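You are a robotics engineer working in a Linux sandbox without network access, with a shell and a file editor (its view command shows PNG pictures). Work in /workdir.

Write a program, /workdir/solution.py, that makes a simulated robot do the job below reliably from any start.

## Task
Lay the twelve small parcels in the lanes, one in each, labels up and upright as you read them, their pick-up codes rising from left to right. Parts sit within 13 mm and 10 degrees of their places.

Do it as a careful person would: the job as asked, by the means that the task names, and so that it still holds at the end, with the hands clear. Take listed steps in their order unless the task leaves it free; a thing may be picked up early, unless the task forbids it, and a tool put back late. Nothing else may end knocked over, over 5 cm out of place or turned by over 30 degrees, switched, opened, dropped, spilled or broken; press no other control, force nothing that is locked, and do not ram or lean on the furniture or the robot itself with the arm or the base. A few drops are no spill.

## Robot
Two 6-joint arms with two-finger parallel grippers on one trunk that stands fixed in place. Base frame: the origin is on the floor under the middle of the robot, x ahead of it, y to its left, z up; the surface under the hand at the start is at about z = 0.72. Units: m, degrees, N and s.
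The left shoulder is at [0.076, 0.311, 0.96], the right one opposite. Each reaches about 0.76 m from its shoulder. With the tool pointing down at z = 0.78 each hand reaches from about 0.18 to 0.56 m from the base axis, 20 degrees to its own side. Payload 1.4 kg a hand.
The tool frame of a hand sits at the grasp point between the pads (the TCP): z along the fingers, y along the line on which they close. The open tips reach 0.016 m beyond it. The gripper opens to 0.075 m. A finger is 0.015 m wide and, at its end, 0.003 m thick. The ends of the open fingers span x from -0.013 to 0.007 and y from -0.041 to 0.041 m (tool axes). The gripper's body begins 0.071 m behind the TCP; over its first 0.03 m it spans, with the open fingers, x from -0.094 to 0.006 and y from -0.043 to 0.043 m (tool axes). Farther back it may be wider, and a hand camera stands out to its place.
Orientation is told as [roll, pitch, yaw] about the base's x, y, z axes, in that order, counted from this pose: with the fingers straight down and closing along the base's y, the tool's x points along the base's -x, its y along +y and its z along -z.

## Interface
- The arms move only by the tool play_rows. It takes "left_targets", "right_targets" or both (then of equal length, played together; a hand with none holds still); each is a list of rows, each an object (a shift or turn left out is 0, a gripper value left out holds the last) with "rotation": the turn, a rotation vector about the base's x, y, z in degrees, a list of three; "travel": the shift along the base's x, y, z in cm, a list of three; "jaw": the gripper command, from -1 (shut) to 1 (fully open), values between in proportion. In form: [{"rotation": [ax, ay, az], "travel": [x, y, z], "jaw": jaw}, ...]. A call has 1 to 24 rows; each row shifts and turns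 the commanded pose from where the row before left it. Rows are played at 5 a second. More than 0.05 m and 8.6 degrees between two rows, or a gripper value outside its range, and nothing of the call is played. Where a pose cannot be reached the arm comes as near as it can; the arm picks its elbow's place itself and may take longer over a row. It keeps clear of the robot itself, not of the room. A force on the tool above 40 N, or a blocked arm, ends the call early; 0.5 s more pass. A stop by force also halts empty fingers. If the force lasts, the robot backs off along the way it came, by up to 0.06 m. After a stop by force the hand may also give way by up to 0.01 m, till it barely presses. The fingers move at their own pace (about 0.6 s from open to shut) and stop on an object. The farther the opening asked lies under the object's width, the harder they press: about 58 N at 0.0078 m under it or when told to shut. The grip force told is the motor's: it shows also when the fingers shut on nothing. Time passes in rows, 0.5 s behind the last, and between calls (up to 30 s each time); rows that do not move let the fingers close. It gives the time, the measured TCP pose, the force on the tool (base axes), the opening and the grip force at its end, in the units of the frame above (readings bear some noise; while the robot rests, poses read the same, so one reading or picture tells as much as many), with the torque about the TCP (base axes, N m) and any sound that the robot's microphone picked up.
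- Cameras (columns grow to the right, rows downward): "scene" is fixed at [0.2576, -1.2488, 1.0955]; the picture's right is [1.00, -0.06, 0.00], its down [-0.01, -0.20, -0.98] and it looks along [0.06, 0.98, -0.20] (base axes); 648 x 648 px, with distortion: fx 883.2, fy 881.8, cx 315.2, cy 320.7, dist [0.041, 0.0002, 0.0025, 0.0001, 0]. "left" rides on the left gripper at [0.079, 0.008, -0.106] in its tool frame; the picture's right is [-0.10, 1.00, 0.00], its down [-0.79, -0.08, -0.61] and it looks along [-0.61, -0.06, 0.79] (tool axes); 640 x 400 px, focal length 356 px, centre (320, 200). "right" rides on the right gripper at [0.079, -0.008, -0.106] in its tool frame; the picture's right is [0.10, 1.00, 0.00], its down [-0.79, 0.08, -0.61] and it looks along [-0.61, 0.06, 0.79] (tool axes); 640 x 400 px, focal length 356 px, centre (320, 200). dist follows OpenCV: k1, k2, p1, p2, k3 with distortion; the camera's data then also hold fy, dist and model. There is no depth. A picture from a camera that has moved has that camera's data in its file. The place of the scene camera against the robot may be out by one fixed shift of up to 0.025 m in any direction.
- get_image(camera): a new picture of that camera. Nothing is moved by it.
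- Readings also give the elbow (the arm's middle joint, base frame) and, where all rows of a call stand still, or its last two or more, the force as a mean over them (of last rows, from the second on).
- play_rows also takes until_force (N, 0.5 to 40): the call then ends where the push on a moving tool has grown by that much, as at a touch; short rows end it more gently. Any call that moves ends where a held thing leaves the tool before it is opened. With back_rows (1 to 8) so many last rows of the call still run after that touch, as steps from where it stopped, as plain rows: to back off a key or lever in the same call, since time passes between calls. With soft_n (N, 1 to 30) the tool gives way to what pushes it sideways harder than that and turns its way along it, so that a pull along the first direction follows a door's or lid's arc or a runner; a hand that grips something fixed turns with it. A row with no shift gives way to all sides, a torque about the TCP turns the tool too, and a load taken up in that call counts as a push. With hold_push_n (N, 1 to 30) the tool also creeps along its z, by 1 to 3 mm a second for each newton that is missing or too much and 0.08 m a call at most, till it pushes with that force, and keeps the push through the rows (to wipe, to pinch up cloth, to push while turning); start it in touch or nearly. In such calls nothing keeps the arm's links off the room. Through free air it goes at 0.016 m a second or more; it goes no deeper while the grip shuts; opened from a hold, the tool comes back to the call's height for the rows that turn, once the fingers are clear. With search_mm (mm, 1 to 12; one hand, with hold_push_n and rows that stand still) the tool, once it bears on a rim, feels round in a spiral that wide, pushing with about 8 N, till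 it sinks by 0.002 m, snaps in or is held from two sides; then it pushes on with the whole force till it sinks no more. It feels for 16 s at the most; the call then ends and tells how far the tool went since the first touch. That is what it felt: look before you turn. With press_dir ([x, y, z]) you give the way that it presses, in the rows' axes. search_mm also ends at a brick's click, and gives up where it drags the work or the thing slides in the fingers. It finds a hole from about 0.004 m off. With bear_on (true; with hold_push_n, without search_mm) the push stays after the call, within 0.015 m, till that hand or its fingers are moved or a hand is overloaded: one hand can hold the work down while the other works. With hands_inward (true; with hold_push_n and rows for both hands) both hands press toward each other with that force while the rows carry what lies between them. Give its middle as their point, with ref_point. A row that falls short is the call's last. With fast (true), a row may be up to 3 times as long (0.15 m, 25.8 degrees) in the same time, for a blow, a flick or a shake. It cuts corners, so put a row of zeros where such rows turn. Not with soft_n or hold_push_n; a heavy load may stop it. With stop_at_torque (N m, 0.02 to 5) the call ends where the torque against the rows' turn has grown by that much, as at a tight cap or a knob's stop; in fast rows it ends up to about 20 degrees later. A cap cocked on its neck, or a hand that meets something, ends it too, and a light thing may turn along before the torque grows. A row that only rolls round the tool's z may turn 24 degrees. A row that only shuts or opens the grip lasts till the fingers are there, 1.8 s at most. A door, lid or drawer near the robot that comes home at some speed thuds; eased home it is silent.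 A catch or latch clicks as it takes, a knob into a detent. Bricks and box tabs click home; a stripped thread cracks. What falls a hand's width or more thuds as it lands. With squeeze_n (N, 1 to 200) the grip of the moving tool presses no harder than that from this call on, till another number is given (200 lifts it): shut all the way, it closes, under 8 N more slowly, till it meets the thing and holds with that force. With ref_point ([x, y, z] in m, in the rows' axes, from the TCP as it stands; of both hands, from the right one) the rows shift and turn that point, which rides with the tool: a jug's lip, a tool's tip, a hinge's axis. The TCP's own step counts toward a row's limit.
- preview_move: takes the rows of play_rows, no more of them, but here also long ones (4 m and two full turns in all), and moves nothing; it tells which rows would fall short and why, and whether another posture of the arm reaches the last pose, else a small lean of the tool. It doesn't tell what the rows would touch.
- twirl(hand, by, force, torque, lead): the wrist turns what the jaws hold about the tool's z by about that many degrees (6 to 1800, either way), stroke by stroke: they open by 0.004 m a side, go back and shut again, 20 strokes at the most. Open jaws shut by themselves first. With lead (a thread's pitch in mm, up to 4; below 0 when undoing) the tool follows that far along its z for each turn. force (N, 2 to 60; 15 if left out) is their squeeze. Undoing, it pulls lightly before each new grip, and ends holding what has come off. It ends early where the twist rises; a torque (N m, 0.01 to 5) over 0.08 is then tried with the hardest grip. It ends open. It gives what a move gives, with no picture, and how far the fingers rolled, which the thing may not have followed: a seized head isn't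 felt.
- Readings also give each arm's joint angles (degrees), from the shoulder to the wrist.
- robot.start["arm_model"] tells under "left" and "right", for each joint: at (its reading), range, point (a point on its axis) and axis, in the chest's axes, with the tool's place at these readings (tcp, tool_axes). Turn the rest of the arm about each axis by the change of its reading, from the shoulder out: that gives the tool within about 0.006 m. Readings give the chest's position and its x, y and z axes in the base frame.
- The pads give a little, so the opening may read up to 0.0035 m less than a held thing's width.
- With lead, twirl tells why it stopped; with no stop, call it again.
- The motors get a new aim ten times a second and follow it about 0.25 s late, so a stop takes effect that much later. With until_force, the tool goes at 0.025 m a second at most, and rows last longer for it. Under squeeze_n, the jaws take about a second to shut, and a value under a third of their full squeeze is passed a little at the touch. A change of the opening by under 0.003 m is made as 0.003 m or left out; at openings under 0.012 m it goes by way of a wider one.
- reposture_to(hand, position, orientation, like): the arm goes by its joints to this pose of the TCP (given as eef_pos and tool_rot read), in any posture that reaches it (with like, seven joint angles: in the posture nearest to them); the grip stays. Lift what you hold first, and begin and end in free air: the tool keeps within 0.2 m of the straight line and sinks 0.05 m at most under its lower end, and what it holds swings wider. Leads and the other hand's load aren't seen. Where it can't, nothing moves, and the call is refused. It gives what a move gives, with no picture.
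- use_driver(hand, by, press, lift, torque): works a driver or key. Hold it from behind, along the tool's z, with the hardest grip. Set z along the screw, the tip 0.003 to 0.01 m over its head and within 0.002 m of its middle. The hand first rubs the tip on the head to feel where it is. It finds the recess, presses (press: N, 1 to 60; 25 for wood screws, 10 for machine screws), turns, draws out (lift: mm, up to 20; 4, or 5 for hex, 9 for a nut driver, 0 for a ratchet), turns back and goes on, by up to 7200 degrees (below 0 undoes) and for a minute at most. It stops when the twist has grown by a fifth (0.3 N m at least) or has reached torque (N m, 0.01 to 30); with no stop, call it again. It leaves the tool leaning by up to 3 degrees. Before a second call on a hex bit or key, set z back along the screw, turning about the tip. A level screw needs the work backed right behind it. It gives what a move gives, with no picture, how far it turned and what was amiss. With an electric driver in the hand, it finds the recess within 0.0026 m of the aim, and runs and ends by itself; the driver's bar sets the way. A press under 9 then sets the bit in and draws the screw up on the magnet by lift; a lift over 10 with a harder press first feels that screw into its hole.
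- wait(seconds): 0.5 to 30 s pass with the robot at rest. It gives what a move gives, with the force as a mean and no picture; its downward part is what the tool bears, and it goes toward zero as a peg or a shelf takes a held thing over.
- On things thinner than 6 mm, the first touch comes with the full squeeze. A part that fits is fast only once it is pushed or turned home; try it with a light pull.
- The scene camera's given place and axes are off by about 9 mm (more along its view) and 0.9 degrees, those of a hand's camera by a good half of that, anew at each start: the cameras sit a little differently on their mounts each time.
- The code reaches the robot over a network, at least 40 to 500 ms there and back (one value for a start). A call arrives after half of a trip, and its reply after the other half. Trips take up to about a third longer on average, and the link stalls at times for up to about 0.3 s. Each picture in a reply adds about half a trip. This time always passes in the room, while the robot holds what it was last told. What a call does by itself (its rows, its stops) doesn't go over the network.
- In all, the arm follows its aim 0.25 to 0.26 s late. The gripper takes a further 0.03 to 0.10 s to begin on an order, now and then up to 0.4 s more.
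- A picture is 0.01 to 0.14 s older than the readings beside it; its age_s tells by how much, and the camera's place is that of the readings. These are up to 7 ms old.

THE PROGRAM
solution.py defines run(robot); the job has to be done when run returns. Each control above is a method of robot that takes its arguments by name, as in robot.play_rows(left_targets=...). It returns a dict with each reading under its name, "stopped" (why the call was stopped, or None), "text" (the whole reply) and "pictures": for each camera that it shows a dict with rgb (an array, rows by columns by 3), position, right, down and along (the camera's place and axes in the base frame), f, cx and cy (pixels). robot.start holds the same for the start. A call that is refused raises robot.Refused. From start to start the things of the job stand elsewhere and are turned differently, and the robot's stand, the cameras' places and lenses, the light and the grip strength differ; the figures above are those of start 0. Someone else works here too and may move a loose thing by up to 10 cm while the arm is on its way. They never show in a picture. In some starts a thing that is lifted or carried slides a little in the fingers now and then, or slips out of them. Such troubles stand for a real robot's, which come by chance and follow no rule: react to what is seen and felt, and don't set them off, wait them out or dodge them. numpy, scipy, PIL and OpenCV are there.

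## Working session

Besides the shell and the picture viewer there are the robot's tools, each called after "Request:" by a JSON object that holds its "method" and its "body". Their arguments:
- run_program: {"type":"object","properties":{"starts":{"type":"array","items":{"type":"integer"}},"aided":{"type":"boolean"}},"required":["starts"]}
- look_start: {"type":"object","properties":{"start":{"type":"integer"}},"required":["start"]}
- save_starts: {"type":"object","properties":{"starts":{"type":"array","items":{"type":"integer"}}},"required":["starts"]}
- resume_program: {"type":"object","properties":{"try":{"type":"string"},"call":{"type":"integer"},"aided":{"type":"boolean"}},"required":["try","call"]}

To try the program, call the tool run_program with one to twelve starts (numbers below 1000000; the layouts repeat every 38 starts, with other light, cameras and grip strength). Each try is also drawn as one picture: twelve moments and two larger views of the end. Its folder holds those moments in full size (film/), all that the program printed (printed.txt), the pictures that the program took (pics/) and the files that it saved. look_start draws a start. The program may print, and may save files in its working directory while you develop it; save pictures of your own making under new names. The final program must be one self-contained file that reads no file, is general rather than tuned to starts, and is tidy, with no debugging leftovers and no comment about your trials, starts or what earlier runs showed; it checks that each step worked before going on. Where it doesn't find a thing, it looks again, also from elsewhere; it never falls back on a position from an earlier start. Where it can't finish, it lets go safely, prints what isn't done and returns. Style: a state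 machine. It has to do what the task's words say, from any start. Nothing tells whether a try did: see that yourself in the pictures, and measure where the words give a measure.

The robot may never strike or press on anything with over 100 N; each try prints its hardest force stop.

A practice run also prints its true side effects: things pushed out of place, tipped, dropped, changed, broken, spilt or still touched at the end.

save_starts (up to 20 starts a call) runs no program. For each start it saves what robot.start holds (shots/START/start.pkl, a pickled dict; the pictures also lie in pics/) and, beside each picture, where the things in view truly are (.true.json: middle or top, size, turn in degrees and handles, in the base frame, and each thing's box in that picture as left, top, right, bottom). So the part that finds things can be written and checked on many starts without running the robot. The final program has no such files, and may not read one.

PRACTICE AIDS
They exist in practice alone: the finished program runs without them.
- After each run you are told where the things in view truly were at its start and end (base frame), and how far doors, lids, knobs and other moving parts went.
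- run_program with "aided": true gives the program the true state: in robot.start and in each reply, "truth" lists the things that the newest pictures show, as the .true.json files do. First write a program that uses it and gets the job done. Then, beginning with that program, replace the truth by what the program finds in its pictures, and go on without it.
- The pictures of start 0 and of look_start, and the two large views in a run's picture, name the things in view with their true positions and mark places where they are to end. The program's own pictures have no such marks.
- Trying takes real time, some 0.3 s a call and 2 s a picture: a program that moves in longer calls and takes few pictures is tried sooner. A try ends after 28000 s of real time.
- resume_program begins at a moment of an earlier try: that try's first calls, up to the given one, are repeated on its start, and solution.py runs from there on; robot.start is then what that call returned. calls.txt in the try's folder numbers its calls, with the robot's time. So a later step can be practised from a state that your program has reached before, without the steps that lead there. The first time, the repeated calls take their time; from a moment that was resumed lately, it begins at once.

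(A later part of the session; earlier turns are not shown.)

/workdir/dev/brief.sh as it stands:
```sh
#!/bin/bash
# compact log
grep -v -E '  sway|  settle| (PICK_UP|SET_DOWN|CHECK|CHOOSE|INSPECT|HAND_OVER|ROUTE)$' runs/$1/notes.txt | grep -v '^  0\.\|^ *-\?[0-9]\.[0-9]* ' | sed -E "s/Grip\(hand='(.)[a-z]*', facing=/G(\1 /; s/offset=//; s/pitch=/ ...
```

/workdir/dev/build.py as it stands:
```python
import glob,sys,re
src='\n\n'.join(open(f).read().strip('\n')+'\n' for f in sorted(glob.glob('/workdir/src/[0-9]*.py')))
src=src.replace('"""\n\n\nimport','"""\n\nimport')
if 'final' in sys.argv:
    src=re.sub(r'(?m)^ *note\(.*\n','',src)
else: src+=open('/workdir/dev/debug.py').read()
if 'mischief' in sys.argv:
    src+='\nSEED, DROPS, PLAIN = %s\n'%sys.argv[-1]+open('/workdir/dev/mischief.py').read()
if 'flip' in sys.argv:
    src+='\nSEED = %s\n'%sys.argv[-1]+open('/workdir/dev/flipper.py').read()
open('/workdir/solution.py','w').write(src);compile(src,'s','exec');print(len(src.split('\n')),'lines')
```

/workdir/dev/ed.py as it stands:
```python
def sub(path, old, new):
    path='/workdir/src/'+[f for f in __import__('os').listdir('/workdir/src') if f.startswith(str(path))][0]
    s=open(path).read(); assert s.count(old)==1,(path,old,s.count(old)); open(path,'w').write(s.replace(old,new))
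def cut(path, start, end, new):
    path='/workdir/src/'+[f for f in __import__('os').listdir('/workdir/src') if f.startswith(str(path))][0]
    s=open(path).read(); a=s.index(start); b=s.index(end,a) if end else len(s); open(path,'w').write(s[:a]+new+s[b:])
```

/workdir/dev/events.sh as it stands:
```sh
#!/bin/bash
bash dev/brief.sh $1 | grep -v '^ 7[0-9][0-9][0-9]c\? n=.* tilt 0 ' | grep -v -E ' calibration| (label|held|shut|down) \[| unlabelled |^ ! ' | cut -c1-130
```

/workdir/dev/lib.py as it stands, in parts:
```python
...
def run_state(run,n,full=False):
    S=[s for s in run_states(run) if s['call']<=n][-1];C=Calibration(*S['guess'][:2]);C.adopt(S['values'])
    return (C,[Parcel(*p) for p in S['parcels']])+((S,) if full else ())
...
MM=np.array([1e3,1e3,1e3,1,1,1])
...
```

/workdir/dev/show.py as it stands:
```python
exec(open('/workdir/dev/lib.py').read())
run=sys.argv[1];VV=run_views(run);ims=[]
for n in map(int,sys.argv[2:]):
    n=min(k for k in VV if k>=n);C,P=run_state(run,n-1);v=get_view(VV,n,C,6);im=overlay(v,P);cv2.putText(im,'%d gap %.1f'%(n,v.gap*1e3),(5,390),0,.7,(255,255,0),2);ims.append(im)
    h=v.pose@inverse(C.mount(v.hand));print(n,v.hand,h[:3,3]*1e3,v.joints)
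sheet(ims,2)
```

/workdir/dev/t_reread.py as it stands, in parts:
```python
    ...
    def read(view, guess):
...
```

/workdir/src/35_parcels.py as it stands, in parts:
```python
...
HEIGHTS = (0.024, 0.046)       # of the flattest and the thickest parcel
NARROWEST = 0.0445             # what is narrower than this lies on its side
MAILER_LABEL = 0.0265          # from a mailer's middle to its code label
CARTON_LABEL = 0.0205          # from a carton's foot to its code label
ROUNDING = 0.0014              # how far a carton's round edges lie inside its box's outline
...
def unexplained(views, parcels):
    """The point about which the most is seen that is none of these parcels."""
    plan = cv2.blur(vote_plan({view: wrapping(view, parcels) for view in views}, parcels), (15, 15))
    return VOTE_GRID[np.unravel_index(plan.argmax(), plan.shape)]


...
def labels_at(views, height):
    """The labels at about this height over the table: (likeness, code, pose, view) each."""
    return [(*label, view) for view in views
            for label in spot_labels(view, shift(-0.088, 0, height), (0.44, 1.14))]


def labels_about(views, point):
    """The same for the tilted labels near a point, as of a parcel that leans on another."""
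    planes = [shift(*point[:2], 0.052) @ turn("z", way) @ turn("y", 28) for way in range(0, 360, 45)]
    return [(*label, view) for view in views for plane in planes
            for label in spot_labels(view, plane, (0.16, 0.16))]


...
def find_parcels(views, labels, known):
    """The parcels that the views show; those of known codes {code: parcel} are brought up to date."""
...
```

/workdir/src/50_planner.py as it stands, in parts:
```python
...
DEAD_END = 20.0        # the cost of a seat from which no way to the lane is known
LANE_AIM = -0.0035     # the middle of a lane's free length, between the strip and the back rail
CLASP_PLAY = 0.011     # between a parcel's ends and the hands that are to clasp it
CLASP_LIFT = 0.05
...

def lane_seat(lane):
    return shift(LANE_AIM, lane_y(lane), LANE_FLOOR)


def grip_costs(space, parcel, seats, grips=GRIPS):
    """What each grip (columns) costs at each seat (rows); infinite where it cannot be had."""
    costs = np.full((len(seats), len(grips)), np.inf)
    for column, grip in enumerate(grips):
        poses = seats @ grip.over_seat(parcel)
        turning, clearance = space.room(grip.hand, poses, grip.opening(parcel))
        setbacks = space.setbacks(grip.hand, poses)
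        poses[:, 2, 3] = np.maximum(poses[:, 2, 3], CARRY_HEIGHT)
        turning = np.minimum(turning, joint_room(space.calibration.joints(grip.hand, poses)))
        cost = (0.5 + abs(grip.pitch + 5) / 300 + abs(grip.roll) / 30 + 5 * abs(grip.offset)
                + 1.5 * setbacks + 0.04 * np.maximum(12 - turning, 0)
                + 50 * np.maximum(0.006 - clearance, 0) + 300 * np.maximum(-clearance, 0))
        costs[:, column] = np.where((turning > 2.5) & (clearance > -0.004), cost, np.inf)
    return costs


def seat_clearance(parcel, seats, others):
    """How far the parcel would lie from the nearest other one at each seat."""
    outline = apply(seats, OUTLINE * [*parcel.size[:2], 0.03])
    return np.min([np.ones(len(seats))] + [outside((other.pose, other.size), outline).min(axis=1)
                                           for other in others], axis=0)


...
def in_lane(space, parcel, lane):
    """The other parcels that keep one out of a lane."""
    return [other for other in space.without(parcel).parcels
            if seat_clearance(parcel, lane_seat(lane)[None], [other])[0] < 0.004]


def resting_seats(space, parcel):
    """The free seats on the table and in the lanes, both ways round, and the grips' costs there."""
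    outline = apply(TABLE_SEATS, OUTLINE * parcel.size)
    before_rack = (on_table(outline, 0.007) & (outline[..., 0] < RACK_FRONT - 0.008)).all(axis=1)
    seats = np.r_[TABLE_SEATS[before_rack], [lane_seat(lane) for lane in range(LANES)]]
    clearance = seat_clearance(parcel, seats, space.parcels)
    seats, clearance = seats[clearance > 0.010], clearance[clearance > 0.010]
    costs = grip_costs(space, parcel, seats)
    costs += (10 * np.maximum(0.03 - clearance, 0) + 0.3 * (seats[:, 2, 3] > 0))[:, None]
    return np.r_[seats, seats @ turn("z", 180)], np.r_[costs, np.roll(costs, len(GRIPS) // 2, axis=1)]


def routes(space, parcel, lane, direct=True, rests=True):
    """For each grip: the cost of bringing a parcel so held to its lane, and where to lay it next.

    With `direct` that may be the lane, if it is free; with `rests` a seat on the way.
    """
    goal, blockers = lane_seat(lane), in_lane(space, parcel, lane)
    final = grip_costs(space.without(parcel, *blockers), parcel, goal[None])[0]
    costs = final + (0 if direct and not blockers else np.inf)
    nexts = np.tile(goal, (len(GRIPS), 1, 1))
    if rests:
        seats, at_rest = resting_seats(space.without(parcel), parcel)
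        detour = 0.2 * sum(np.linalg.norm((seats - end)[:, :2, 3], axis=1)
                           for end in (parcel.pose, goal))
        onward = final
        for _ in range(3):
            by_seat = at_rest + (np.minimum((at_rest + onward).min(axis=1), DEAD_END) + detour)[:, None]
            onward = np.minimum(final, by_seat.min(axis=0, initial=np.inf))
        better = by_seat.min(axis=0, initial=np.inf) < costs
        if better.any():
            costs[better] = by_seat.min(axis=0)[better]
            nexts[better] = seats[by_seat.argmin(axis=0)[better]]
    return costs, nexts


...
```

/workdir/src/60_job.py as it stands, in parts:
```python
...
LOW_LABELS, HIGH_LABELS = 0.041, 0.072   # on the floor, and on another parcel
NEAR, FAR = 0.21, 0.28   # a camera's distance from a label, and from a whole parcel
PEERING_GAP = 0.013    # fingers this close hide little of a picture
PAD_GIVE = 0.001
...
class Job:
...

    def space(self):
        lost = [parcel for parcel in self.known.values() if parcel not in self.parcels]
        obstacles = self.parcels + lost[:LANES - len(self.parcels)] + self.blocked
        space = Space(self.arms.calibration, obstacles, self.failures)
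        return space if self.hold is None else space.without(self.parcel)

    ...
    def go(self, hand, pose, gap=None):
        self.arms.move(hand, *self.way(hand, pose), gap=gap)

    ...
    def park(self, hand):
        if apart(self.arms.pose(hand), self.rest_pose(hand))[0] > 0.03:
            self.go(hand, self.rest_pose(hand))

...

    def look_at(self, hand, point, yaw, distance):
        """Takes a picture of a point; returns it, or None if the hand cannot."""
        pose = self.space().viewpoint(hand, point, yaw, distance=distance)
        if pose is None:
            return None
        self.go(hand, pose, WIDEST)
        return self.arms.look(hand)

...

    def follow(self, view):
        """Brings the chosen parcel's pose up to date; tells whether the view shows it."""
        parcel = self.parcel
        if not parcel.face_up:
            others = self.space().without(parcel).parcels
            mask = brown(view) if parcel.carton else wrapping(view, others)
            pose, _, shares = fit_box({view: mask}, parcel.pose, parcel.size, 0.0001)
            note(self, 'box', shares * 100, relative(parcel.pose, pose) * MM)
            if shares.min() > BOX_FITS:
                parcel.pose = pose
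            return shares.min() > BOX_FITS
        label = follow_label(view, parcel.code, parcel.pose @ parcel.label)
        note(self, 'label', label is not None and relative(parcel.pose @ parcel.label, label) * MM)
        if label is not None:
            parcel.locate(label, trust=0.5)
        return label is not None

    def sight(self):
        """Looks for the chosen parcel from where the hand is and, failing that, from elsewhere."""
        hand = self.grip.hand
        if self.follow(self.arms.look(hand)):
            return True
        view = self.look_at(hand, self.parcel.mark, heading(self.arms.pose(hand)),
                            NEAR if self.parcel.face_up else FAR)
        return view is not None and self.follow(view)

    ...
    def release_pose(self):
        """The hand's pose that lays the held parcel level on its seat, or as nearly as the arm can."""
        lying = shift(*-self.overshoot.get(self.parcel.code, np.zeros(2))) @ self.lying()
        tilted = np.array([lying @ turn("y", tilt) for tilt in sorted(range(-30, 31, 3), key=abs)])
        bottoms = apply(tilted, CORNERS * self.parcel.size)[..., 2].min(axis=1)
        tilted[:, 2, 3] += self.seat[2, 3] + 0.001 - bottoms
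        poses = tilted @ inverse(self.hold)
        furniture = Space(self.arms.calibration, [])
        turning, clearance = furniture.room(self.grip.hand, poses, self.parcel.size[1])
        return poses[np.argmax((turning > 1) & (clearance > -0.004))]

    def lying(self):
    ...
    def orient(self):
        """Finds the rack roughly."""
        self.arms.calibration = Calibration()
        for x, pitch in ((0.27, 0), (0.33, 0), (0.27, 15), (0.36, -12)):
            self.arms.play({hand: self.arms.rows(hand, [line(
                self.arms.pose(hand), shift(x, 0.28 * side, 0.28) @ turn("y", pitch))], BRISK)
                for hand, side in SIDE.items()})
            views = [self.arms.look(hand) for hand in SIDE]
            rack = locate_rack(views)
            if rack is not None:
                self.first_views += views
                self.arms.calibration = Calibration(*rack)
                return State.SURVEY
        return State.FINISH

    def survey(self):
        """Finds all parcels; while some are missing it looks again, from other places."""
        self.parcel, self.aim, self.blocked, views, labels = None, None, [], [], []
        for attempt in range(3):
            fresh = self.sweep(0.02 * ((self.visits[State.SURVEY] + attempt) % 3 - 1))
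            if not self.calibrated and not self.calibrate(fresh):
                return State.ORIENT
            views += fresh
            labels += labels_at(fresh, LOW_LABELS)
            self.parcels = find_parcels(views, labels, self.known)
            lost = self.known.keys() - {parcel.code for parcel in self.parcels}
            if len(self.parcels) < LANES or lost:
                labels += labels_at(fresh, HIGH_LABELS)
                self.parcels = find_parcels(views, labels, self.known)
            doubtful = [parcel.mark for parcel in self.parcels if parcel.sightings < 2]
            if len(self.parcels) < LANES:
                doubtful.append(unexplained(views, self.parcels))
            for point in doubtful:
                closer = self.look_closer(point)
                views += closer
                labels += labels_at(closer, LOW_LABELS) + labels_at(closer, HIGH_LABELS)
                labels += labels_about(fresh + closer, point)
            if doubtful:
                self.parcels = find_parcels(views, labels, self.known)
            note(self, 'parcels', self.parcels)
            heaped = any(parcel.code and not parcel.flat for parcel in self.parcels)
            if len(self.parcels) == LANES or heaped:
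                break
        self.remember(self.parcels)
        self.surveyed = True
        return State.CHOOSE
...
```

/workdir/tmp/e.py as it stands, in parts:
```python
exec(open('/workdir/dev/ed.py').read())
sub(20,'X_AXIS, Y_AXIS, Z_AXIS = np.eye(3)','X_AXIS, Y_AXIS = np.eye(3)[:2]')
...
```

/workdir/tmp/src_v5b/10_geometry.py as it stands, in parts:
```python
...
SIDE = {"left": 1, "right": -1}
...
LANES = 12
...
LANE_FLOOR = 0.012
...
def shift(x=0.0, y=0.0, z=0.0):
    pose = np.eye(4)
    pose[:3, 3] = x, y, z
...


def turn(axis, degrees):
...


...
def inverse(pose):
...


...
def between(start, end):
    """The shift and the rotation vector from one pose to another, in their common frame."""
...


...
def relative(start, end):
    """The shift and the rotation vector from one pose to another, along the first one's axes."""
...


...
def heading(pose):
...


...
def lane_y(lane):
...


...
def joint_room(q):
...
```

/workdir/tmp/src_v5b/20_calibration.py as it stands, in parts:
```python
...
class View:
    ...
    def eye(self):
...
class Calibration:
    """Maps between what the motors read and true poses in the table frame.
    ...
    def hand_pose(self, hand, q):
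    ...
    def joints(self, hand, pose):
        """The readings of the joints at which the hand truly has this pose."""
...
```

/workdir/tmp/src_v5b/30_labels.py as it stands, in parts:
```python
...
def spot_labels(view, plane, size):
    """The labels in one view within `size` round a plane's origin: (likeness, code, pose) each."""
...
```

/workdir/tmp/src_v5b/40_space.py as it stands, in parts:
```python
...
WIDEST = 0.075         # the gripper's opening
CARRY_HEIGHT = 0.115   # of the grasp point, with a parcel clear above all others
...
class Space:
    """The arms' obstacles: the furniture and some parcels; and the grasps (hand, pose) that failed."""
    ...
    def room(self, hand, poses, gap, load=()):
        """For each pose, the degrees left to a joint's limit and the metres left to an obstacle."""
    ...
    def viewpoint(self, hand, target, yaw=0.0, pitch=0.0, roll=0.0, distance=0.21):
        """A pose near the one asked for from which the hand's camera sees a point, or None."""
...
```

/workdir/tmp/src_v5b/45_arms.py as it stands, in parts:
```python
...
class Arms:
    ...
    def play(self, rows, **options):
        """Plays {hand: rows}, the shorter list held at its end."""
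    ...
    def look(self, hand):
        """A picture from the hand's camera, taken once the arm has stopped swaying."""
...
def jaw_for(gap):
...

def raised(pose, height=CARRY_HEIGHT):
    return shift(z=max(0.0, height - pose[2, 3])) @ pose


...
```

```bash
cd /workdir && export OMP_NUM_THREADS=1 && cp -r src tmp/src_v6 && python - <<'E'
exec(open('/workdir/dev/ed.py').read())
sub(50,'''LANE_AIM = -0.0035     # the middle of a lane's free length, between the strip and the back rail
''','''MAILER_AIM = -0.003    # in a lane: its flaps pass over the front lip but not over the back rail
''')
sub(50,'''def lane_seat(lane):
    return shift(LANE_AIM, lane_y(lane), LANE_FLOOR)
''','''def lane_seat(parcel, lane):
    return shift(0.0 if parcel.carton else MAILER_AIM, lane_y(lane), LANE_FLOOR)
''')
sub(50,'seat_clearance(parcel, lane_seat(lane)[None]','seat_clearance(parcel, lane_seat(parcel, lane)[None]')
sub(50,'[lane_seat(lane) for lane in range(LANES)]','[lane_seat(parcel, lane) for lane in range(LANES)]')
sub(50,'goal, blockers = lane_seat(lane),','goal, blockers = lane_seat(parcel, lane),')
sub(50,'''        poses[:, 2, 3] = np.maximum(poses[:, 2, 3], CARRY_HEIGHT)
        turning = np.minimum(turning, joint_room(space.calibration.joints(grip.hand, poses)))
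''','''        turning = np.minimum(turning, joint_room(space.calibration.joints(grip.hand, raised(poses))))
''')
sub(45,'''def raised(pose, height=CARRY_HEIGHT):
    return shift(z=max(0.0, height - pose[2, 3])) @ pose
''','''def raised(poses, height=CARRY_HEIGHT):
    poses = poses.copy()
    poses[..., 2, 3] = np.maximum(poses[..., 2, 3], height)
    return poses
''')
sub(60,'''        poses = tilted @ inverse(self.hold)
        furniture = Space(self.arms.calibration, [])
        turning, clearance = furniture.room(self.grip.hand, poses, self.parcel.size[1])
        return poses[np.argmax((turning > 1) & (clearance > -0.004))]
''','''        hand, poses, calibration = self.grip.hand, tilted @ inverse(self.hold), self.arms.calibration
        turning, clearance = Space(calibration, []).room(hand, poses, self.parcel.size[1])
        from_above = joint_room(calibration.joints(hand, raised(poses))) > 1
        return poses[np.argmax(((turning > 1) & (clearance > -0.004)) * (1 + from_above))]
''')
sub(35,'''def labels_about(views, point):
    """The same for the tilted labels near a point, as of a parcel that leans on another."""
    planes = [shift(*point[:2], 0.052) @ turn("z", way) @ turn("y", 28) for way in range(0, 360, 45)]
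    return [(*label, view) for view in views for plane in planes
            for label in spot_labels(view, plane, (0.16, 0.16))]
''','''def labels_about(views, point, leans):
    """The same for the labels near a point that have one of these leans (height, tilt)."""
    planes = [shift(*point[:2], height) @ turn("z", way) @ turn("y", tilt)
              for height, tilt in leans for way in range(0, 360, 45)]
    labels = [(*label, view) for view in views for plane in planes
              for label in spot_labels(view, plane, (0.16, 0.16))]
    return [label for label in labels if label[2][2, 2] > math.cos(math.radians(STEEPEST))]
''')
sub(35,'''NARROWEST = 0.0445             # what is narrower than this lies on its side
''','''NARROWEST = 0.0445             # what is narrower than this lies on its side
STEEPEST = 50                  # and so does one whose label is tilted more than this
''')
sub(60,'''NEAR, FAR = 0.21, 0.28   # a camera's distance from a label, and from a whole parcel
''','''LEANING_LABELS = [(0.052, 28), (0.032, 28), (0.042, 45)]   # heights and tilts, the likeliest first
NEAR, FAR = 0.21, 0.28   # a camera's distance from a label, and from a whole parcel
# Closer looks of the left hand, mirrored for the right one: its yaw and roll, and the distance.
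FROM_THE_FRONT = [(-25, 0, FAR), (25, 0, NEAR)]
FROM_BEHIND = [(90, 18, NEAR), (-90, -18, NEAR), (-150, 0, NEAR)]
''')
cut(60,'    def look_at(self','    def follow(self','''    def look_at(self, hand, point, yaw, roll, distance):
        """Takes a picture of a point; returns it, or None if the hand cannot."""
        pose = self.space().viewpoint(hand, point, yaw, roll=roll, distance=distance)
        if pose is None:
            return None
        self.go(hand, pose, WIDEST)
        return self.arms.look(hand)

    def look_closer(self, point, looks):
        """More pictures of a point, by the hand on its side."""
        hand = "left" if point[1] > self.arms.calibration.base[1, 3] else "right"
        views = [self.look_at(hand, point, SIDE[hand] * yaw, SIDE[hand] * roll, distance)
                 for yaw, roll, distance in looks]
        self.park(hand)
        return [view for view in views if view is not None]

''')
sub(60,'''        view = self.look_at(hand, self.parcel.mark, heading(self.arms.pose(hand)),
''','''        view = self.look_at(hand, self.parcel.mark, heading(self.arms.pose(hand)), 0,
''')
sub(60,'''                closer = self.look_closer(point)
                views += closer
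                labels += labels_at(closer, LOW_LABELS) + labels_at(closer, HIGH_LABELS)
                labels += labels_about(fresh + closer, point)
''','''                closer = self.look_closer(point, FROM_THE_FRONT + (FROM_BEHIND if lost else []))
                views += closer
                labels += labels_at(closer, LOW_LABELS) + labels_at(closer, HIGH_LABELS)
                labels += labels_about(closer, point, LEANING_LABELS)
                labels += labels_about(fresh, point, LEANING_LABELS[:1])
''')
E
grep -n "lane_seat\|LANE_AIM\|labels_about" src/*.py dev/*.py | grep -v "^src/50"; python dev/build.py; awk 'length>104 && !/note\(/' src/*.py; sed -n 780,787p runs/021_start111/calls.txt
```

```text
src/35_parcels.py:254:def labels_about(views, point, leans):
src/60_job.py:329:                labels += labels_about(closer, point, LEANING_LABELS)
src/60_job.py:330:                labels += labels_about(fresh, point, LEANING_LABELS[:1])
dev/flipper.py:33:            seat = (shift(rng.uniform(-.24, -.13), rng.uniform(-.48, .48)) @ turn("z", rng.uniform(-180, 180)), lane_seat(rng.integers(12)),
dev/t_new.py:15:            if p.sightings<2: L+=labels_about(V,p.mark)
dev/t_reread.py:27:        read_label=f;t=time.time();M=[l for p in P if p.sightings<2 or abs(p.pose[2,2])<.99 for l in labels_about(V[:28],p.mark)]
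2205 lines
780 1455.7 s play_rows
781 1458.0 s play_rows
782 1459.8 s play_rows
783 1461.8 s play_rows
784 1465.5 s play_rows
785 1469.5 s play_rows
786 1471.0 s play_rows
787 1474.5 s play_rows
```

```bash
cd /workdir && python - <<'E'
exec(open('/workdir/dev/ed.py').read())
cut(60,'            lost = self.known.keys()','            for point in doubtful:','''            if len(self.parcels) < LANES or self.lost():
                labels += labels_at(fresh, HIGH_LABELS)
                self.parcels = find_parcels(views, labels, self.known)
            doubtful = [parcel.mark for parcel in self.parcels if parcel.sightings < 2]
            if len(self.parcels) < LANES:
                doubtful.append(unexplained(views, self.parcels))
            plain = [parcel for parcel in self.parcels if parcel.code or parcel.carton]
            looks = FROM_THE_FRONT + (FROM_BEHIND if len(plain) < LANES or self.lost() else [])
''')
sub(60,'self.look_closer(point, FROM_THE_FRONT + (FROM_BEHIND if lost else []))','self.look_closer(point, looks)')
sub(60,'''    def space(self):
        lost = [parcel for parcel in self.known.values() if parcel not in self.parcels]
        obstacles = self.parcels + lost[:LANES - len(self.parcels)] + self.blocked
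''','''    def lost(self):
        """The parcels that were read before but not in the last survey."""
        return [parcel for parcel in self.known.values() if parcel not in self.parcels]

    def space(self):
        obstacles = self.parcels + self.lost()[:LANES - len(self.parcels)] + self.blocked
''')
E
sed -i 's/lane_seat(rng.integers(12))/shift(0, lane_y(rng.integers(12)), LANE_FLOOR)/' dev/flipper.py; sed -i 's/labels_about(V,p.mark)/labels_about(V,p.mark,LEANING_LABELS[:1])/' dev/t_new.py; python dev/build.py; sed -n '/def survey/,/def choose/p' src/60_job.py
```

```text
2209 lines
    def survey(self):
        """Finds all parcels; while some are missing it looks again, from other places."""
        self.parcel, self.aim, self.blocked, views, labels = None, None, [], [], []
        for attempt in range(3):
            fresh = self.sweep(0.02 * ((self.visits[State.SURVEY] + attempt) % 3 - 1))
            if not self.calibrated and not self.calibrate(fresh):
                return State.ORIENT
            views += fresh
            labels += labels_at(fresh, LOW_LABELS)
            self.parcels = find_parcels(views, labels, self.known)
            if len(self.parcels) < LANES or self.lost():
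                labels += labels_at(fresh, HIGH_LABELS)
                self.parcels = find_parcels(views, labels, self.known)
            doubtful = [parcel.mark for parcel in self.parcels if parcel.sightings < 2]
            if len(self.parcels) < LANES:
                doubtful.append(unexplained(views, self.parcels))
            plain = [parcel for parcel in self.parcels if parcel.code or parcel.carton]
            looks = FROM_THE_FRONT + (FROM_BEHIND if len(plain) < LANES or self.lost() else [])
            for point in doubtful:
                closer = self.look_closer(point, looks)
                views += closer
                labels += labels_at(closer, LOW_LABELS) + labels_at(closer, HIGH_LABELS)
                labels += labels_about(closer, point, LEANING_LABELS)
                labels += labels_about(fresh, point, LEANING_LABELS[:1])
            if doubtful:
                self.parcels = find_parcels(views, labels, self.known)
            note(self, 'parcels', self.parcels)
            heaped = any(parcel.code and not parcel.flat for parcel in self.parcels)
            if len(self.parcels) == LANES or heaped:
                break
        self.remember(self.parcels)
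        self.surveyed = True
        return State.CHOOSE

    def choose(self):
```

Request:
{"method": "resume_program", "body": {"try": "021_start111", "call": 785}}

```text
start 111: the program ran to its end; ended at 2239 s after 453 calls; force stops 0; side effects: none; picture: runs/022_start111/film.png
truly, at the start (base frame, m): small parcel middle [0.289, -0.127, 0.737], turned -90.0 degrees; small parcel middle [0.567, -0.115, 0.738], turned 180.0 degrees; small parcel middle [0.291, 0.127, 0.734], turned 71.0 degrees; small parcel middle [0.275, -0.329, 0.741], turned -107.0 degrees; small parcel middle [0.281, 0.258, 0.735], turned 69.0 degrees; small parcel middle [0.304, 0.48, 0.738], turned -153.0 degrees; small parcel middle [0.47, 0.374, 0.747], turned -90.0 degrees; small parcel middle [0.287, -0.048, 0.741], turned 92.0 degrees; small parcel middle [0.279, 0.356, 0.739], turned -90.0 degrees; small parcel middle [0.47, 0.086, 0.746], turned -90.0 degrees; small parcel middle [0.3, -0.223, 0.737], turned 94.0 degrees; small parcel middle [0.282, 0.031, 0.739], turned -94.0 degrees
truly, at the end (base frame, m): small parcel middle [0.464, 0.445, 0.749], turned -89.0 degrees; small parcel middle [0.467, 0.374, 0.75], turned -90.0 degrees; small parcel middle [0.463, 0.302, 0.746], turned -89.0 degrees; small parcel middle [0.465, 0.23, 0.753], turned -89.0 degrees; small parcel middle [0.465, 0.158, 0.747], turned -90.0 degrees; small parcel middle [0.469, 0.085, 0.75], turned -90.0 degrees; small parcel middle [0.468, 0.011, 0.747], turned -91.0 degrees; small parcel middle [0.468, -0.058, 0.753], turned -90.0 degrees; small parcel middle [0.469, -0.13, 0.751], turned -91.0 degrees; small parcel middle [0.468, -0.201, 0.746], turned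 -89.0 degrees; small parcel middle [0.464, -0.275, 0.749], turned -91.0 degrees; small parcel middle [0.463, -0.348, 0.751], turned -90.0 degrees
PICK_UP ended early: stopped in row 6 (right hand): the held thing left the tool; the commanded pose is now the measured one
All parcels lie in their lanes.
```

```bash
cd /workdir && bash dev/events.sh 022_start111 | cut -c1-150 | head -50
```

```text
 0 1750 1469.5 ORIENT
 3 1754 1472.2 SURVEY
 59 2027 1571.8 parcels 12 
 7053 n=2 [-111.5 -135. 29.2] yaw -79.3 tilt 40 [124. 56. 46.]
 59 2029 1571.8 move 7208 [-0.003 -0.109 0.032] 0 G(r 0, 0.0, -10, roll=0) (([-0.145, -0.312, 0. ]), 75)
 72 2093 1624.0 move 7053 [-0.112 -0.135 0.029] -79 G(l 0, 0.0, -34, roll=0) (([-0.003, 0.18 , 0.012]), 0)
 82 2126 1646.3 held False 0.0515
 88 2143 1654.2 label False
 90 2150 1657.3 SURVEY
 138 2265 1705.3 parcels 12 
 138 2266 1705.3 move 7208 [-0.147 -0.314 0.02 ] 75 G(r 0, 0.0, -10, roll=0) (([ 0. , -0.108, 0.012]), 0)
 153 2309 1745.6 move 7280 [-0.192 0.306 0.018] 0 G(l 0, 0.0, 12, roll=0) (([-0.185, 0.288, 0. ]), 60)
 167 2345 1772.5 move 7280 [-0.186 0.288 0.018] 60 G(l 0, 0.0, -34, roll=0) (([-0.003, -0.18 , 0.012]), 0)
 185 2385 1802.2 move 7012 [-0.187 -0.178 0.016] 1 G(r 0, 0.0, 12, roll=0) (([-0.185, -0.168, 0. ]), -75)
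 200 2425 1833.8 move 7012 [-0.186 -0.168 0.016] -75 G(l 0, 0.0, -10, roll=0) (([-0.003, 0.396, 0.012]), 0)
 214 2466 1864.1 jam 0.0559 0.0527
 217 2470 1867.4 jam 0.0561 0.0527
 222 2481 1872.7 move 7035 [-0.179 0.078 0.014] 161 G(l 180, 0.0, 0, roll=0) (([-0.145, 0.144, 0. ]), -90)
 236 2522 1899.9 move 7035 [-0.146 0.143 0.013] -90 G(l 0, 0.0, -10, roll=0) (([-0.003, 0.252, 0.012]), 0)
 249 2558 1930.8 jam 0.0561 0.0558
 252 2568 1938.8 jam 0.0563 0.0558
 255 2573 1942.3 jam 0.0587 0.0558
 257 2577 1944.5 RECOVER
 257 2579 1944.5 onward 1.7652 [-0.145 0.144 0. ] -105.0
 264 2595 1958.9 SURVEY
 308 2675 2005.7 parcels 12 
 308 2676 2005.7 move 7035 [-0.149 0.143 0.013] -105 G(l 0, 0.0, -26, roll=0) (([-0.003, 0.252, 0.012]), 0)
 320 2717 2049.5 jam 0.0585 0.056
 323 2727 2057.5 jam 0.0587 0.056
 328 2738 2062.8 move 7415 [-0.188 -0.02 0.019] -4 G(l 0, 0.0, 12, roll=0) (([-0.165, -0.072, 0. ]), 60)
 342 2789 2088.8 move 7415 [-0.166 -0.071 0.018] 59 G(r 0, 0.0, -10, roll=0) (([-0.003, -0.396, 0.012]), 0)
 349 2814 2106.6 STOP stopped in row 6 (right hand): the held thing left the tool; the commanded pose is now the measured one
 349 2814 2106.6 RECOVER
 350 2819 2110.2 SURVEY
 394 2896 2154.3 parcels 12 
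 394 2897 2154.3 move 7415 [-0.153 -0.06 0.019] 64 G(r 0, 0.0, -10, roll=0) (([-0.003, -0.396, 0.012]), 0)
 407 2935 2193.7 SURVEY
 451 3034 2239.0 parcels 12 
```

```bash
cd /workdir && awk '($1>=205 && $1<=222) || ($1>=240 && $1<=257)|| ($1>=312 && $1<=328)' runs/022_start111/notes.txt | grep -v -E 'unlabelled|sway' | cut -c1-170; grep -c jam runs/02[1]*/notes.txt runs/019*/notes.txt | tr '\n' ' '
```

```text
 205 2439 1846.3 label [ 1.4 -1.4 -1.8 -2.  -0.6  0. ]
 205 2439 1846.3 PICK_UP
 206 2441 1847.8   settle [-1.6 -0.  -2.2 -0.   0.1 -0.2] 71.2928 [-1.6, 1.8, -0.5]
 207 2443 1850.2   settle [ 1.2 -0.7  2.1 -0.   0.1 -0.2] 72.0529 [-1.5, 2.6, -0.7]
 208 2444 1852.0 shut [ 0.  -0.4 -0.8 -0.1  0.1  0. ] 0.0517 21.3
 209 2448 1854.0 SET_DOWN
 211 2457 1858.6 held [-0.6  0.9 -2.1 -2.1 -2.8  1.2] 0.0513
 212 2461 1861.0   settle [ 1.9  0.4  2.4 -0.1 -0.4  0.2] 85.0477 [0.6, 0.8, -1.1]
 213 2464 1862.8   settle [-0.  -0.   0.6  0.1  0.1  0.1] 85.9338 [-1.4, -0.3, 0.7]
 213 2464 1862.8 down [-0.1 -0.   0.6  0.1  0.1  0.1] [-1.4, -0.3, 0.7]
 214 2466 1864.1 jam 0.0559 0.0527
 217 2470 1867.4 jam 0.0561 0.0527
 220 2475 1870.8 CHECK
 222 2478 1872.7 label [-3.2  0.7  0.8 -1.4 -0.2  1.1]
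 222 2478 1872.7 CHOOSE
 222 2481 1872.7 move (7, 0, 3, 5) [-0.179  0.078  0.014] 161 Grip(hand='left', facing=180, offset=0.0, pitch=0, roll=0) (array([-0.145,  0.144,  0.   ]), -90)
 222 2481 1872.7 INSPECT
 240 2531 1910.3   settle [-0.2 -0.5  0.3  0.1 -0.1 -0.1] 132.9326 [-0.3, 0.7, 0.7]
 241 2533 1912.8   settle [ 1.3  0.3 -0.1  0.2 -0.  -0.1] 134.4949 [0.0, 0.0, -0.3]
 242 2536 1914.7 shut [ 1.  -0.6 -1.2 -0.4 -0.1 -0.1] 0.0548 26.2
 243 2539 1916.7 SET_DOWN
 245 2546 1920.1 held [-0.5  0.2 -1.  -0.6  1.2  0. ] 0.0548
 246 2548 1922.4   settle [ 2.2 -0.5  2.3  0.4 -0.4  0.2] 98.3426 [0.2, 0.7, -1.0]
 247 2550 1923.6   settle [-0.3  0.5 -0.3 -0.1 -0.   0.4] 98.6415 [-0.8, 0.6, -0.8]
 248 2552 1925.2   settle [-0.1  1.1  0.4 -0.1  0.  -0.1] 99.2638 [-0.6, 1.1, 0.5]
 248 2552 1925.2 down [-0.1  1.1  0.4 -0.1  0.  -0.1] [-0.6, 1.1, 0.5]
 249 2558 1930.8 jam 0.0561 0.0558
 252 2568 1938.8 jam 0.0563 0.0558
 255 2573 1942.3 jam 0.0587 0.0558
 257 2577 1944.5 RECOVER
 257 2577 1944.5 ROUTE
 257 2579 1944.5 onward 1.7652 [-0.145  0.144  0.   ] -105.0
 257 2579 1944.5 SET_DOWN
 312 2698 2031.1   settle [ 1.2  1.2  0.7  0.2 -0.2  0.1] 135.5003 [0.5, 0.6, -0.1]
 313 2700 2032.7 shut [ 0.1  0.2 -0.3 -0.2 -0.4  0. ] 0.055 20.6
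 314 2702 2034.7 SET_DOWN
 316 2708 2038.7 held [-0.6  0.1 -0.9 -1.1  0.1  0.4] 0.055
 317 2710 2041.1   settle [1.3 1.8 0.4 0.2 0.  0.2] 119.2492 [-0.2, 0.5, -0.2]
 318 2711 2042.3   settle [ 0.4  0.2 -0.1  0.2  0.   0.3] 119.4632 [0.6, 0.3, -0.6]
 319 2713 2043.8   settle [ 0.4  0.1  0.4  0.1 -0.3 -0.1] 120.541 [-0.1, -0.2, -0.6]
 319 2713 2043.8 down [ 0.2  0.1  0.5  0.1 -0.3 -0.1] [-0.1, -0.2, -0.6]
 320 2717 2049.5 jam 0.0585 0.056
 323 2727 2057.5 jam 0.0587 0.056
 326 2732 2060.8 CHECK
 328 2735 2062.8 label [-2.  -0.3 -0.9 -0.9  1.6  0.7]
 328 2735 2062.8 CHOOSE
 328 2738 2062.8 move (7, 4, 1, 5) [-0.188 -0.02   0.019] -4 Grip(hand='left', facing=0, offset=0.0, pitch=12, roll=0) (array([-0.165, -0.072,  0.   ]), 60)
 328 2738 2062.8 INSPECT
runs/021_start111/notes.txt:0 runs/021_start76/notes.txt:0 runs/021_start77/notes.txt:0 runs/021_start78/notes.txt:0 runs/021_start79/notes.txt:0 runs/021_start80/notes.txt:0 runs/021_start81/notes.txt:0 runs/021_start82/notes.txt:0 runs/021_start83/notes.txt:0 runs/021_start84/notes.txt:0 runs/021_start85/notes.txt:0 runs/021_start86/notes.txt:0 runs/019_start50/notes.txt:0 runs/019_start51/notes.txt:0 runs/019_start52/notes.txt:0 runs/019_start53/notes.txt:0 runs/019_start54/notes.txt:0 runs/019_start55/notes.txt:0 runs/019_start56/notes.txt:0 runs/019_start57/notes.txt:0 runs/019_start58/notes.txt:0 runs/019_start62/notes.txt:0 runs/019_start66/notes.txt:0 runs/019_start73/notes.txt:0 
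```

```bash
cd /workdir && export OMP_NUM_THREADS=1 && python - <<'E'
exec(open('/workdir/dev/lib.py').read())
A,_=run_state('021_start111',100);B,P,S=run_state('022_start111',257,True)
print(A.values[:3],B.values[:3])
for h in SIDE:
    print(h,'\n',A.arm[h]*np.r_[[1e3]*3,[1]*10,[1e3]*3,[1]*3],'\n',B.arm[h]*np.r_[[1e3]*3,[1]*10,[1e3]*3,[1]*3])
    for y in (.396,.252,-.1):
        for pitch in (-10,-26):
            p=shift(0,y*SIDE[h],.043)@turn('y',pitch);print('  ',y,pitch,between(p,A.hand_pose(h,B.joints(h,p)))*MM)
print(relative(np.eye(4),S['hold'])*MM,P[S['chosen']].size)
E
sed -n 246,258p runs/022_start111/calls.txt; sed -n 1030,1045p runs/022_start111/calls.txt; python dev/show.py 022_start111 211 222 245 328
```

```text
[0.46 0.05 0.27] [0.46 0.05 0.19]
left 
 [ 2.28  1.37  0.48 -0.11 -1.13  0.21  1.39  0.28  1.84 -0.06 -1.93 -1.26 -0.65  7.21 -2.8  -2.07 -0.31 -0.02 -0.3 ] 
 [  2.45   0.6    9.82   0.24  -0.64   0.18   0.97  -0.06   2.22  -0.08  -2.01  -2.47  -1.64   3.77  -1.49 -14.1   -0.55  -0.42  -0.23]
   0.396 -10 [ -1.2   -0.04 -11.06  -0.45  -0.38   0.02]
   0.396 -26 [ -0.18   0.05 -10.19  -0.44  -0.7   -0.03]
   0.252 -10 [-1.49  0.5  -9.9  -0.36 -0.38  0.03]
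   0.252 -26 [-0.42  0.5  -8.95 -0.38 -0.7   0.02]
   -0.1 -10 [-0.81  1.11 -8.98 -0.18 -0.45  0.04]
   -0.1 -26 [-0.1   1.16 -8.28 -0.25 -0.75  0.12]
right 
 [-1.85 -1.23 -0.56  0.3  -1.15  0.22  1.73 -0.45  0.94  0.14 -4.28 -1.38 -0.64  1.18 -4.36  6.55 -0.05  0.42 -0.03] 
 [-1.97 -0.46  3.65  0.33 -0.97  0.3   1.74 -0.26  0.88  0.04 -4.26 -1.72 -0.94  0.47 -4.67  3.74  0.13  0.41 -0.23]
   0.396 -10 [-0.83 -0.37 -2.19  0.06 -0.39 -0.16]
   0.396 -26 [-0.37 -0.42 -1.96  0.05 -0.48 -0.13]
   0.252 -10 [-0.58  0.02 -2.24  0.11 -0.35 -0.16]
   0.252 -26 [-0.13  0.12 -2.04  0.11 -0.44 -0.15]
   -0.1 -10 [-50.51 -53.85  -7.89   0.15  -0.26  -0.17]
   -0.1 -26 [-18.66 -22.25  -4.2    0.17  -0.33  -0.17]
[ -3.93   0.   -15.38   0.    10.07   0.  ] [0.12 0.06 0.03]
246 479.6 s play_rows
247 479.7 s get_image
248 482.2 s play_rows
249 482.4 s get_image
250 485.8 s play_rows
251 506.0 s play_rows
252 506.1 s get_image
253 507.6 s play_rows
254 510.2 s play_rows
255 512.2 s play_rows
256 514.2 s play_rows
257 519.2 s play_rows
258 522.4 s play_rows
1030 1916.7 s play_rows
1031 1920.1 s play_rows
1032 1920.2 s get_image
1033 1922.4 s play_rows
1034 1923.6 s play_rows
1035 1925.2 s play_rows
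1036 1930.8 s play_rows
1037 1931.8 s play_rows
1038 1933.0 s play_rows
1039 1938.8 s play_rows
1040 1939.8 s play_rows
1041 1941.0 s play_rows
1042 1942.3 s play_rows
1043 1943.3 s play_rows
1044 1944.5 s play_rows
1045 1950.8 s play_rows
211 left [ -3.31 393.13 121.59] [ 19.53  38.2   86.41  42.37  -3.35 -17.34]
222 left [-13.12 395.85  83.51] [ 19.76  43.45  86.84  40.71  -1.91 -17.46]
245 left [ -0.29 251.24 118.22] [ 0.32 34.47 93.45 39.24  0.07  1.26]
328 left [-22.1  251.85  84.26] [  0.63  23.16 123.67   3.05  -0.35   1.57]
```

View /workdir/tmp/a.png

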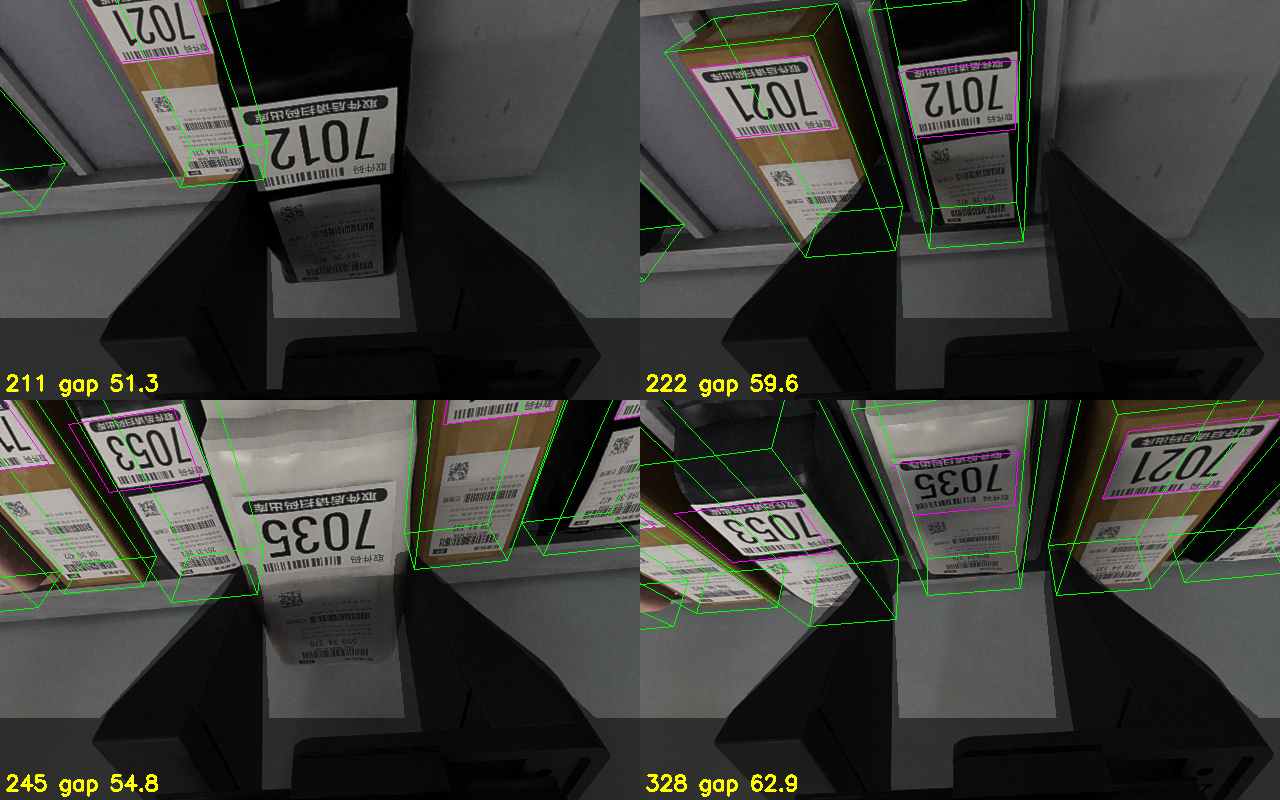

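```bash
cd /workdir && sed -n 143,230p src/20_calibration.py && python - <<'E'
exec(open('/workdir/dev/ed.py').read())
sub(60,'''        """Finds the rack roughly."""
        self.arms.calibration = Calibration()
''','''        """Finds the rack roughly; the pictures also show where the open fingertips are."""
        self.arms.calibration = Calibration()
        self.arms.play({hand: [{"jaw": jaw_for(WIDEST)}] for hand in SIDE})
''')
E
python dev/build.py
```

```text
    def fit(self, views):
        """Fits all values to the views, from coarse to fine; tells whether they agree."""
        stages = [(strip_sides, 0.060, 12.0), (strip_sides, 0.020, 3.0), (strip_outline, 0.020, 3.0),
                  (rack_edges, 0.016, 2.0), (rack_edges, 0.006, 1.0), (rack_edges, 0.003, 0.6)]
        tips = fingertips(views)
        for view in views:
            view.hide_gripper(self.mount(view.hand), 22)
            view.place(self)
        for finder, reach, scatter in stages:
            sightings = [finder(view, reach) for view in views]
            for softness in (6.0, 3.0, 1.5, 1.0, 1.0):
                misses = self.improve(views, sightings, tips, scatter * softness)
        return all(sum((abs(miss) < 1.0).sum() for view, miss in zip(views, misses)
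                       if view.hand == hand) > 300 for hand in SIDE)

    def improve(self, views, sightings, tips, scatter):
        """One robust Gauss-Newton step; returns each view's misses in pixels."""
        count = len(self.values)
        spread = np.r_[self.spread, np.tile(self.VIEW_SPREAD, len(views))]
        offset = np.r_[self.values - self.guess, np.ravel([view.slack for view in views])]
        normal, gradient = np.eye(len(spread)), offset / spread
        slopes = self.slopes(lambda: [between(view.pose, self.camera_pose(view)) for view in views])
        misses = []
        for index, (view, (points, alongs, pixels)) in enumerate(zip(views, sightings)):
            rays = view.rays(pixels)
            rays *= view.lens[0, 0] / np.linalg.norm(rays, axis=1, keepdims=True)
            planes = np.cross(points - view.eye, alongs)
            lengths = np.linalg.norm(planes, axis=1, keepdims=True)
            miss = (rays * planes / lengths).sum(axis=1)
            by_pose = np.c_[np.cross(rays, alongs), np.radians(np.cross(rays, planes))] / lengths
            slope = np.zeros((len(miss), len(spread)))
            slope[:, :count] = by_pose @ slopes[index]
            slope[:, count + 6 * index:count + 6 * index + 6] = by_pose * self.VIEW_SPREAD
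            weight = 0.5 / scatter ** 2 / (1 + (miss / scatter) ** 2) ** 2
            normal += slope.T @ (slope * weight[:, None])
            gradient += slope.T @ (miss * weight)
            misses.append(miss)
        miss = self.tip_misses(tips)
        slope = self.slopes(lambda: self.tip_misses(tips) - miss)
        weight = 1 / (1 + (miss / scatter / 3) ** 2) ** 2
        normal[:count, :count] += slope.T @ (slope * weight[:, None])
        gradient[:count] += slope.T @ (miss * weight)
        step = -np.linalg.solve(normal, gradient) * spread
        self.adopt(self.values + step[:count])
        for view, slack in zip(views, step[count:].reshape(-1, 6)):
            view.slack += slack
            view.place(self)
        return misses

    def slopes(self, change):
        """How a result changes when each value changes by its spread; values on the last axis."""
        values, columns = self.values, []
        for step in 1e-3 * np.diag(self.spread):
            self.adopt(values + step)
            columns.append(np.array(change()) / 1e-3)
        self.adopt(values)
        return np.stack(columns, axis=-1)

    def tip_misses(self, tips):
        return np.ravel([view.pixels(point, self.mount(view.hand)) - pixel
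                         for view, point, pixel in tips])


def fingertips(views):
    """Finds the fingertips, which stay dark while the scene changes: (view, point, pixel) each."""
    tips = []
    for hand, wide in itertools.product(SIDE, (False, True)):
        alike = [view for view in views if view.hand == hand and (view.gap > 0.07) == wide]
        if len(alike) < 2:
            continue
        brightest = np.max([view.rgb[:220].mean(axis=2) for view in alike], axis=0)
        _, blobs = cv2.connectedComponents((brightest < 0.5 * np.median(brightest)).astype(np.uint8))
        pixels = []
        for blob in np.flatnonzero(np.bincount(blobs[-1])[1:] > 15) + 1:
            rows, columns = np.nonzero(blobs == blob)
            pixels.append((columns[rows < rows[0] + 3].mean(), rows[0] - 0.5))
        if len(pixels) == 2:
            tips += [(alike[0], (FINGERTIP + [0, alike[0].gap / 2, 0]) * [1, side, 1], pixel)
                     for side, pixel in zip((-1, 1), sorted(pixels))]
    return tips


X_AXIS, Y_AXIS = np.eye(3)[:2]
SIGN_SLOPE = np.array([SIGN_HEAD[0] - SIGN_FOOT[0], 0, SIGN_HEAD[1] - SIGN_FOOT[1]])
SIGN_SLOPE /= np.linalg.norm(SIGN_SLOPE)
SCAN_STEP = 0.0005


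2210 lines
```

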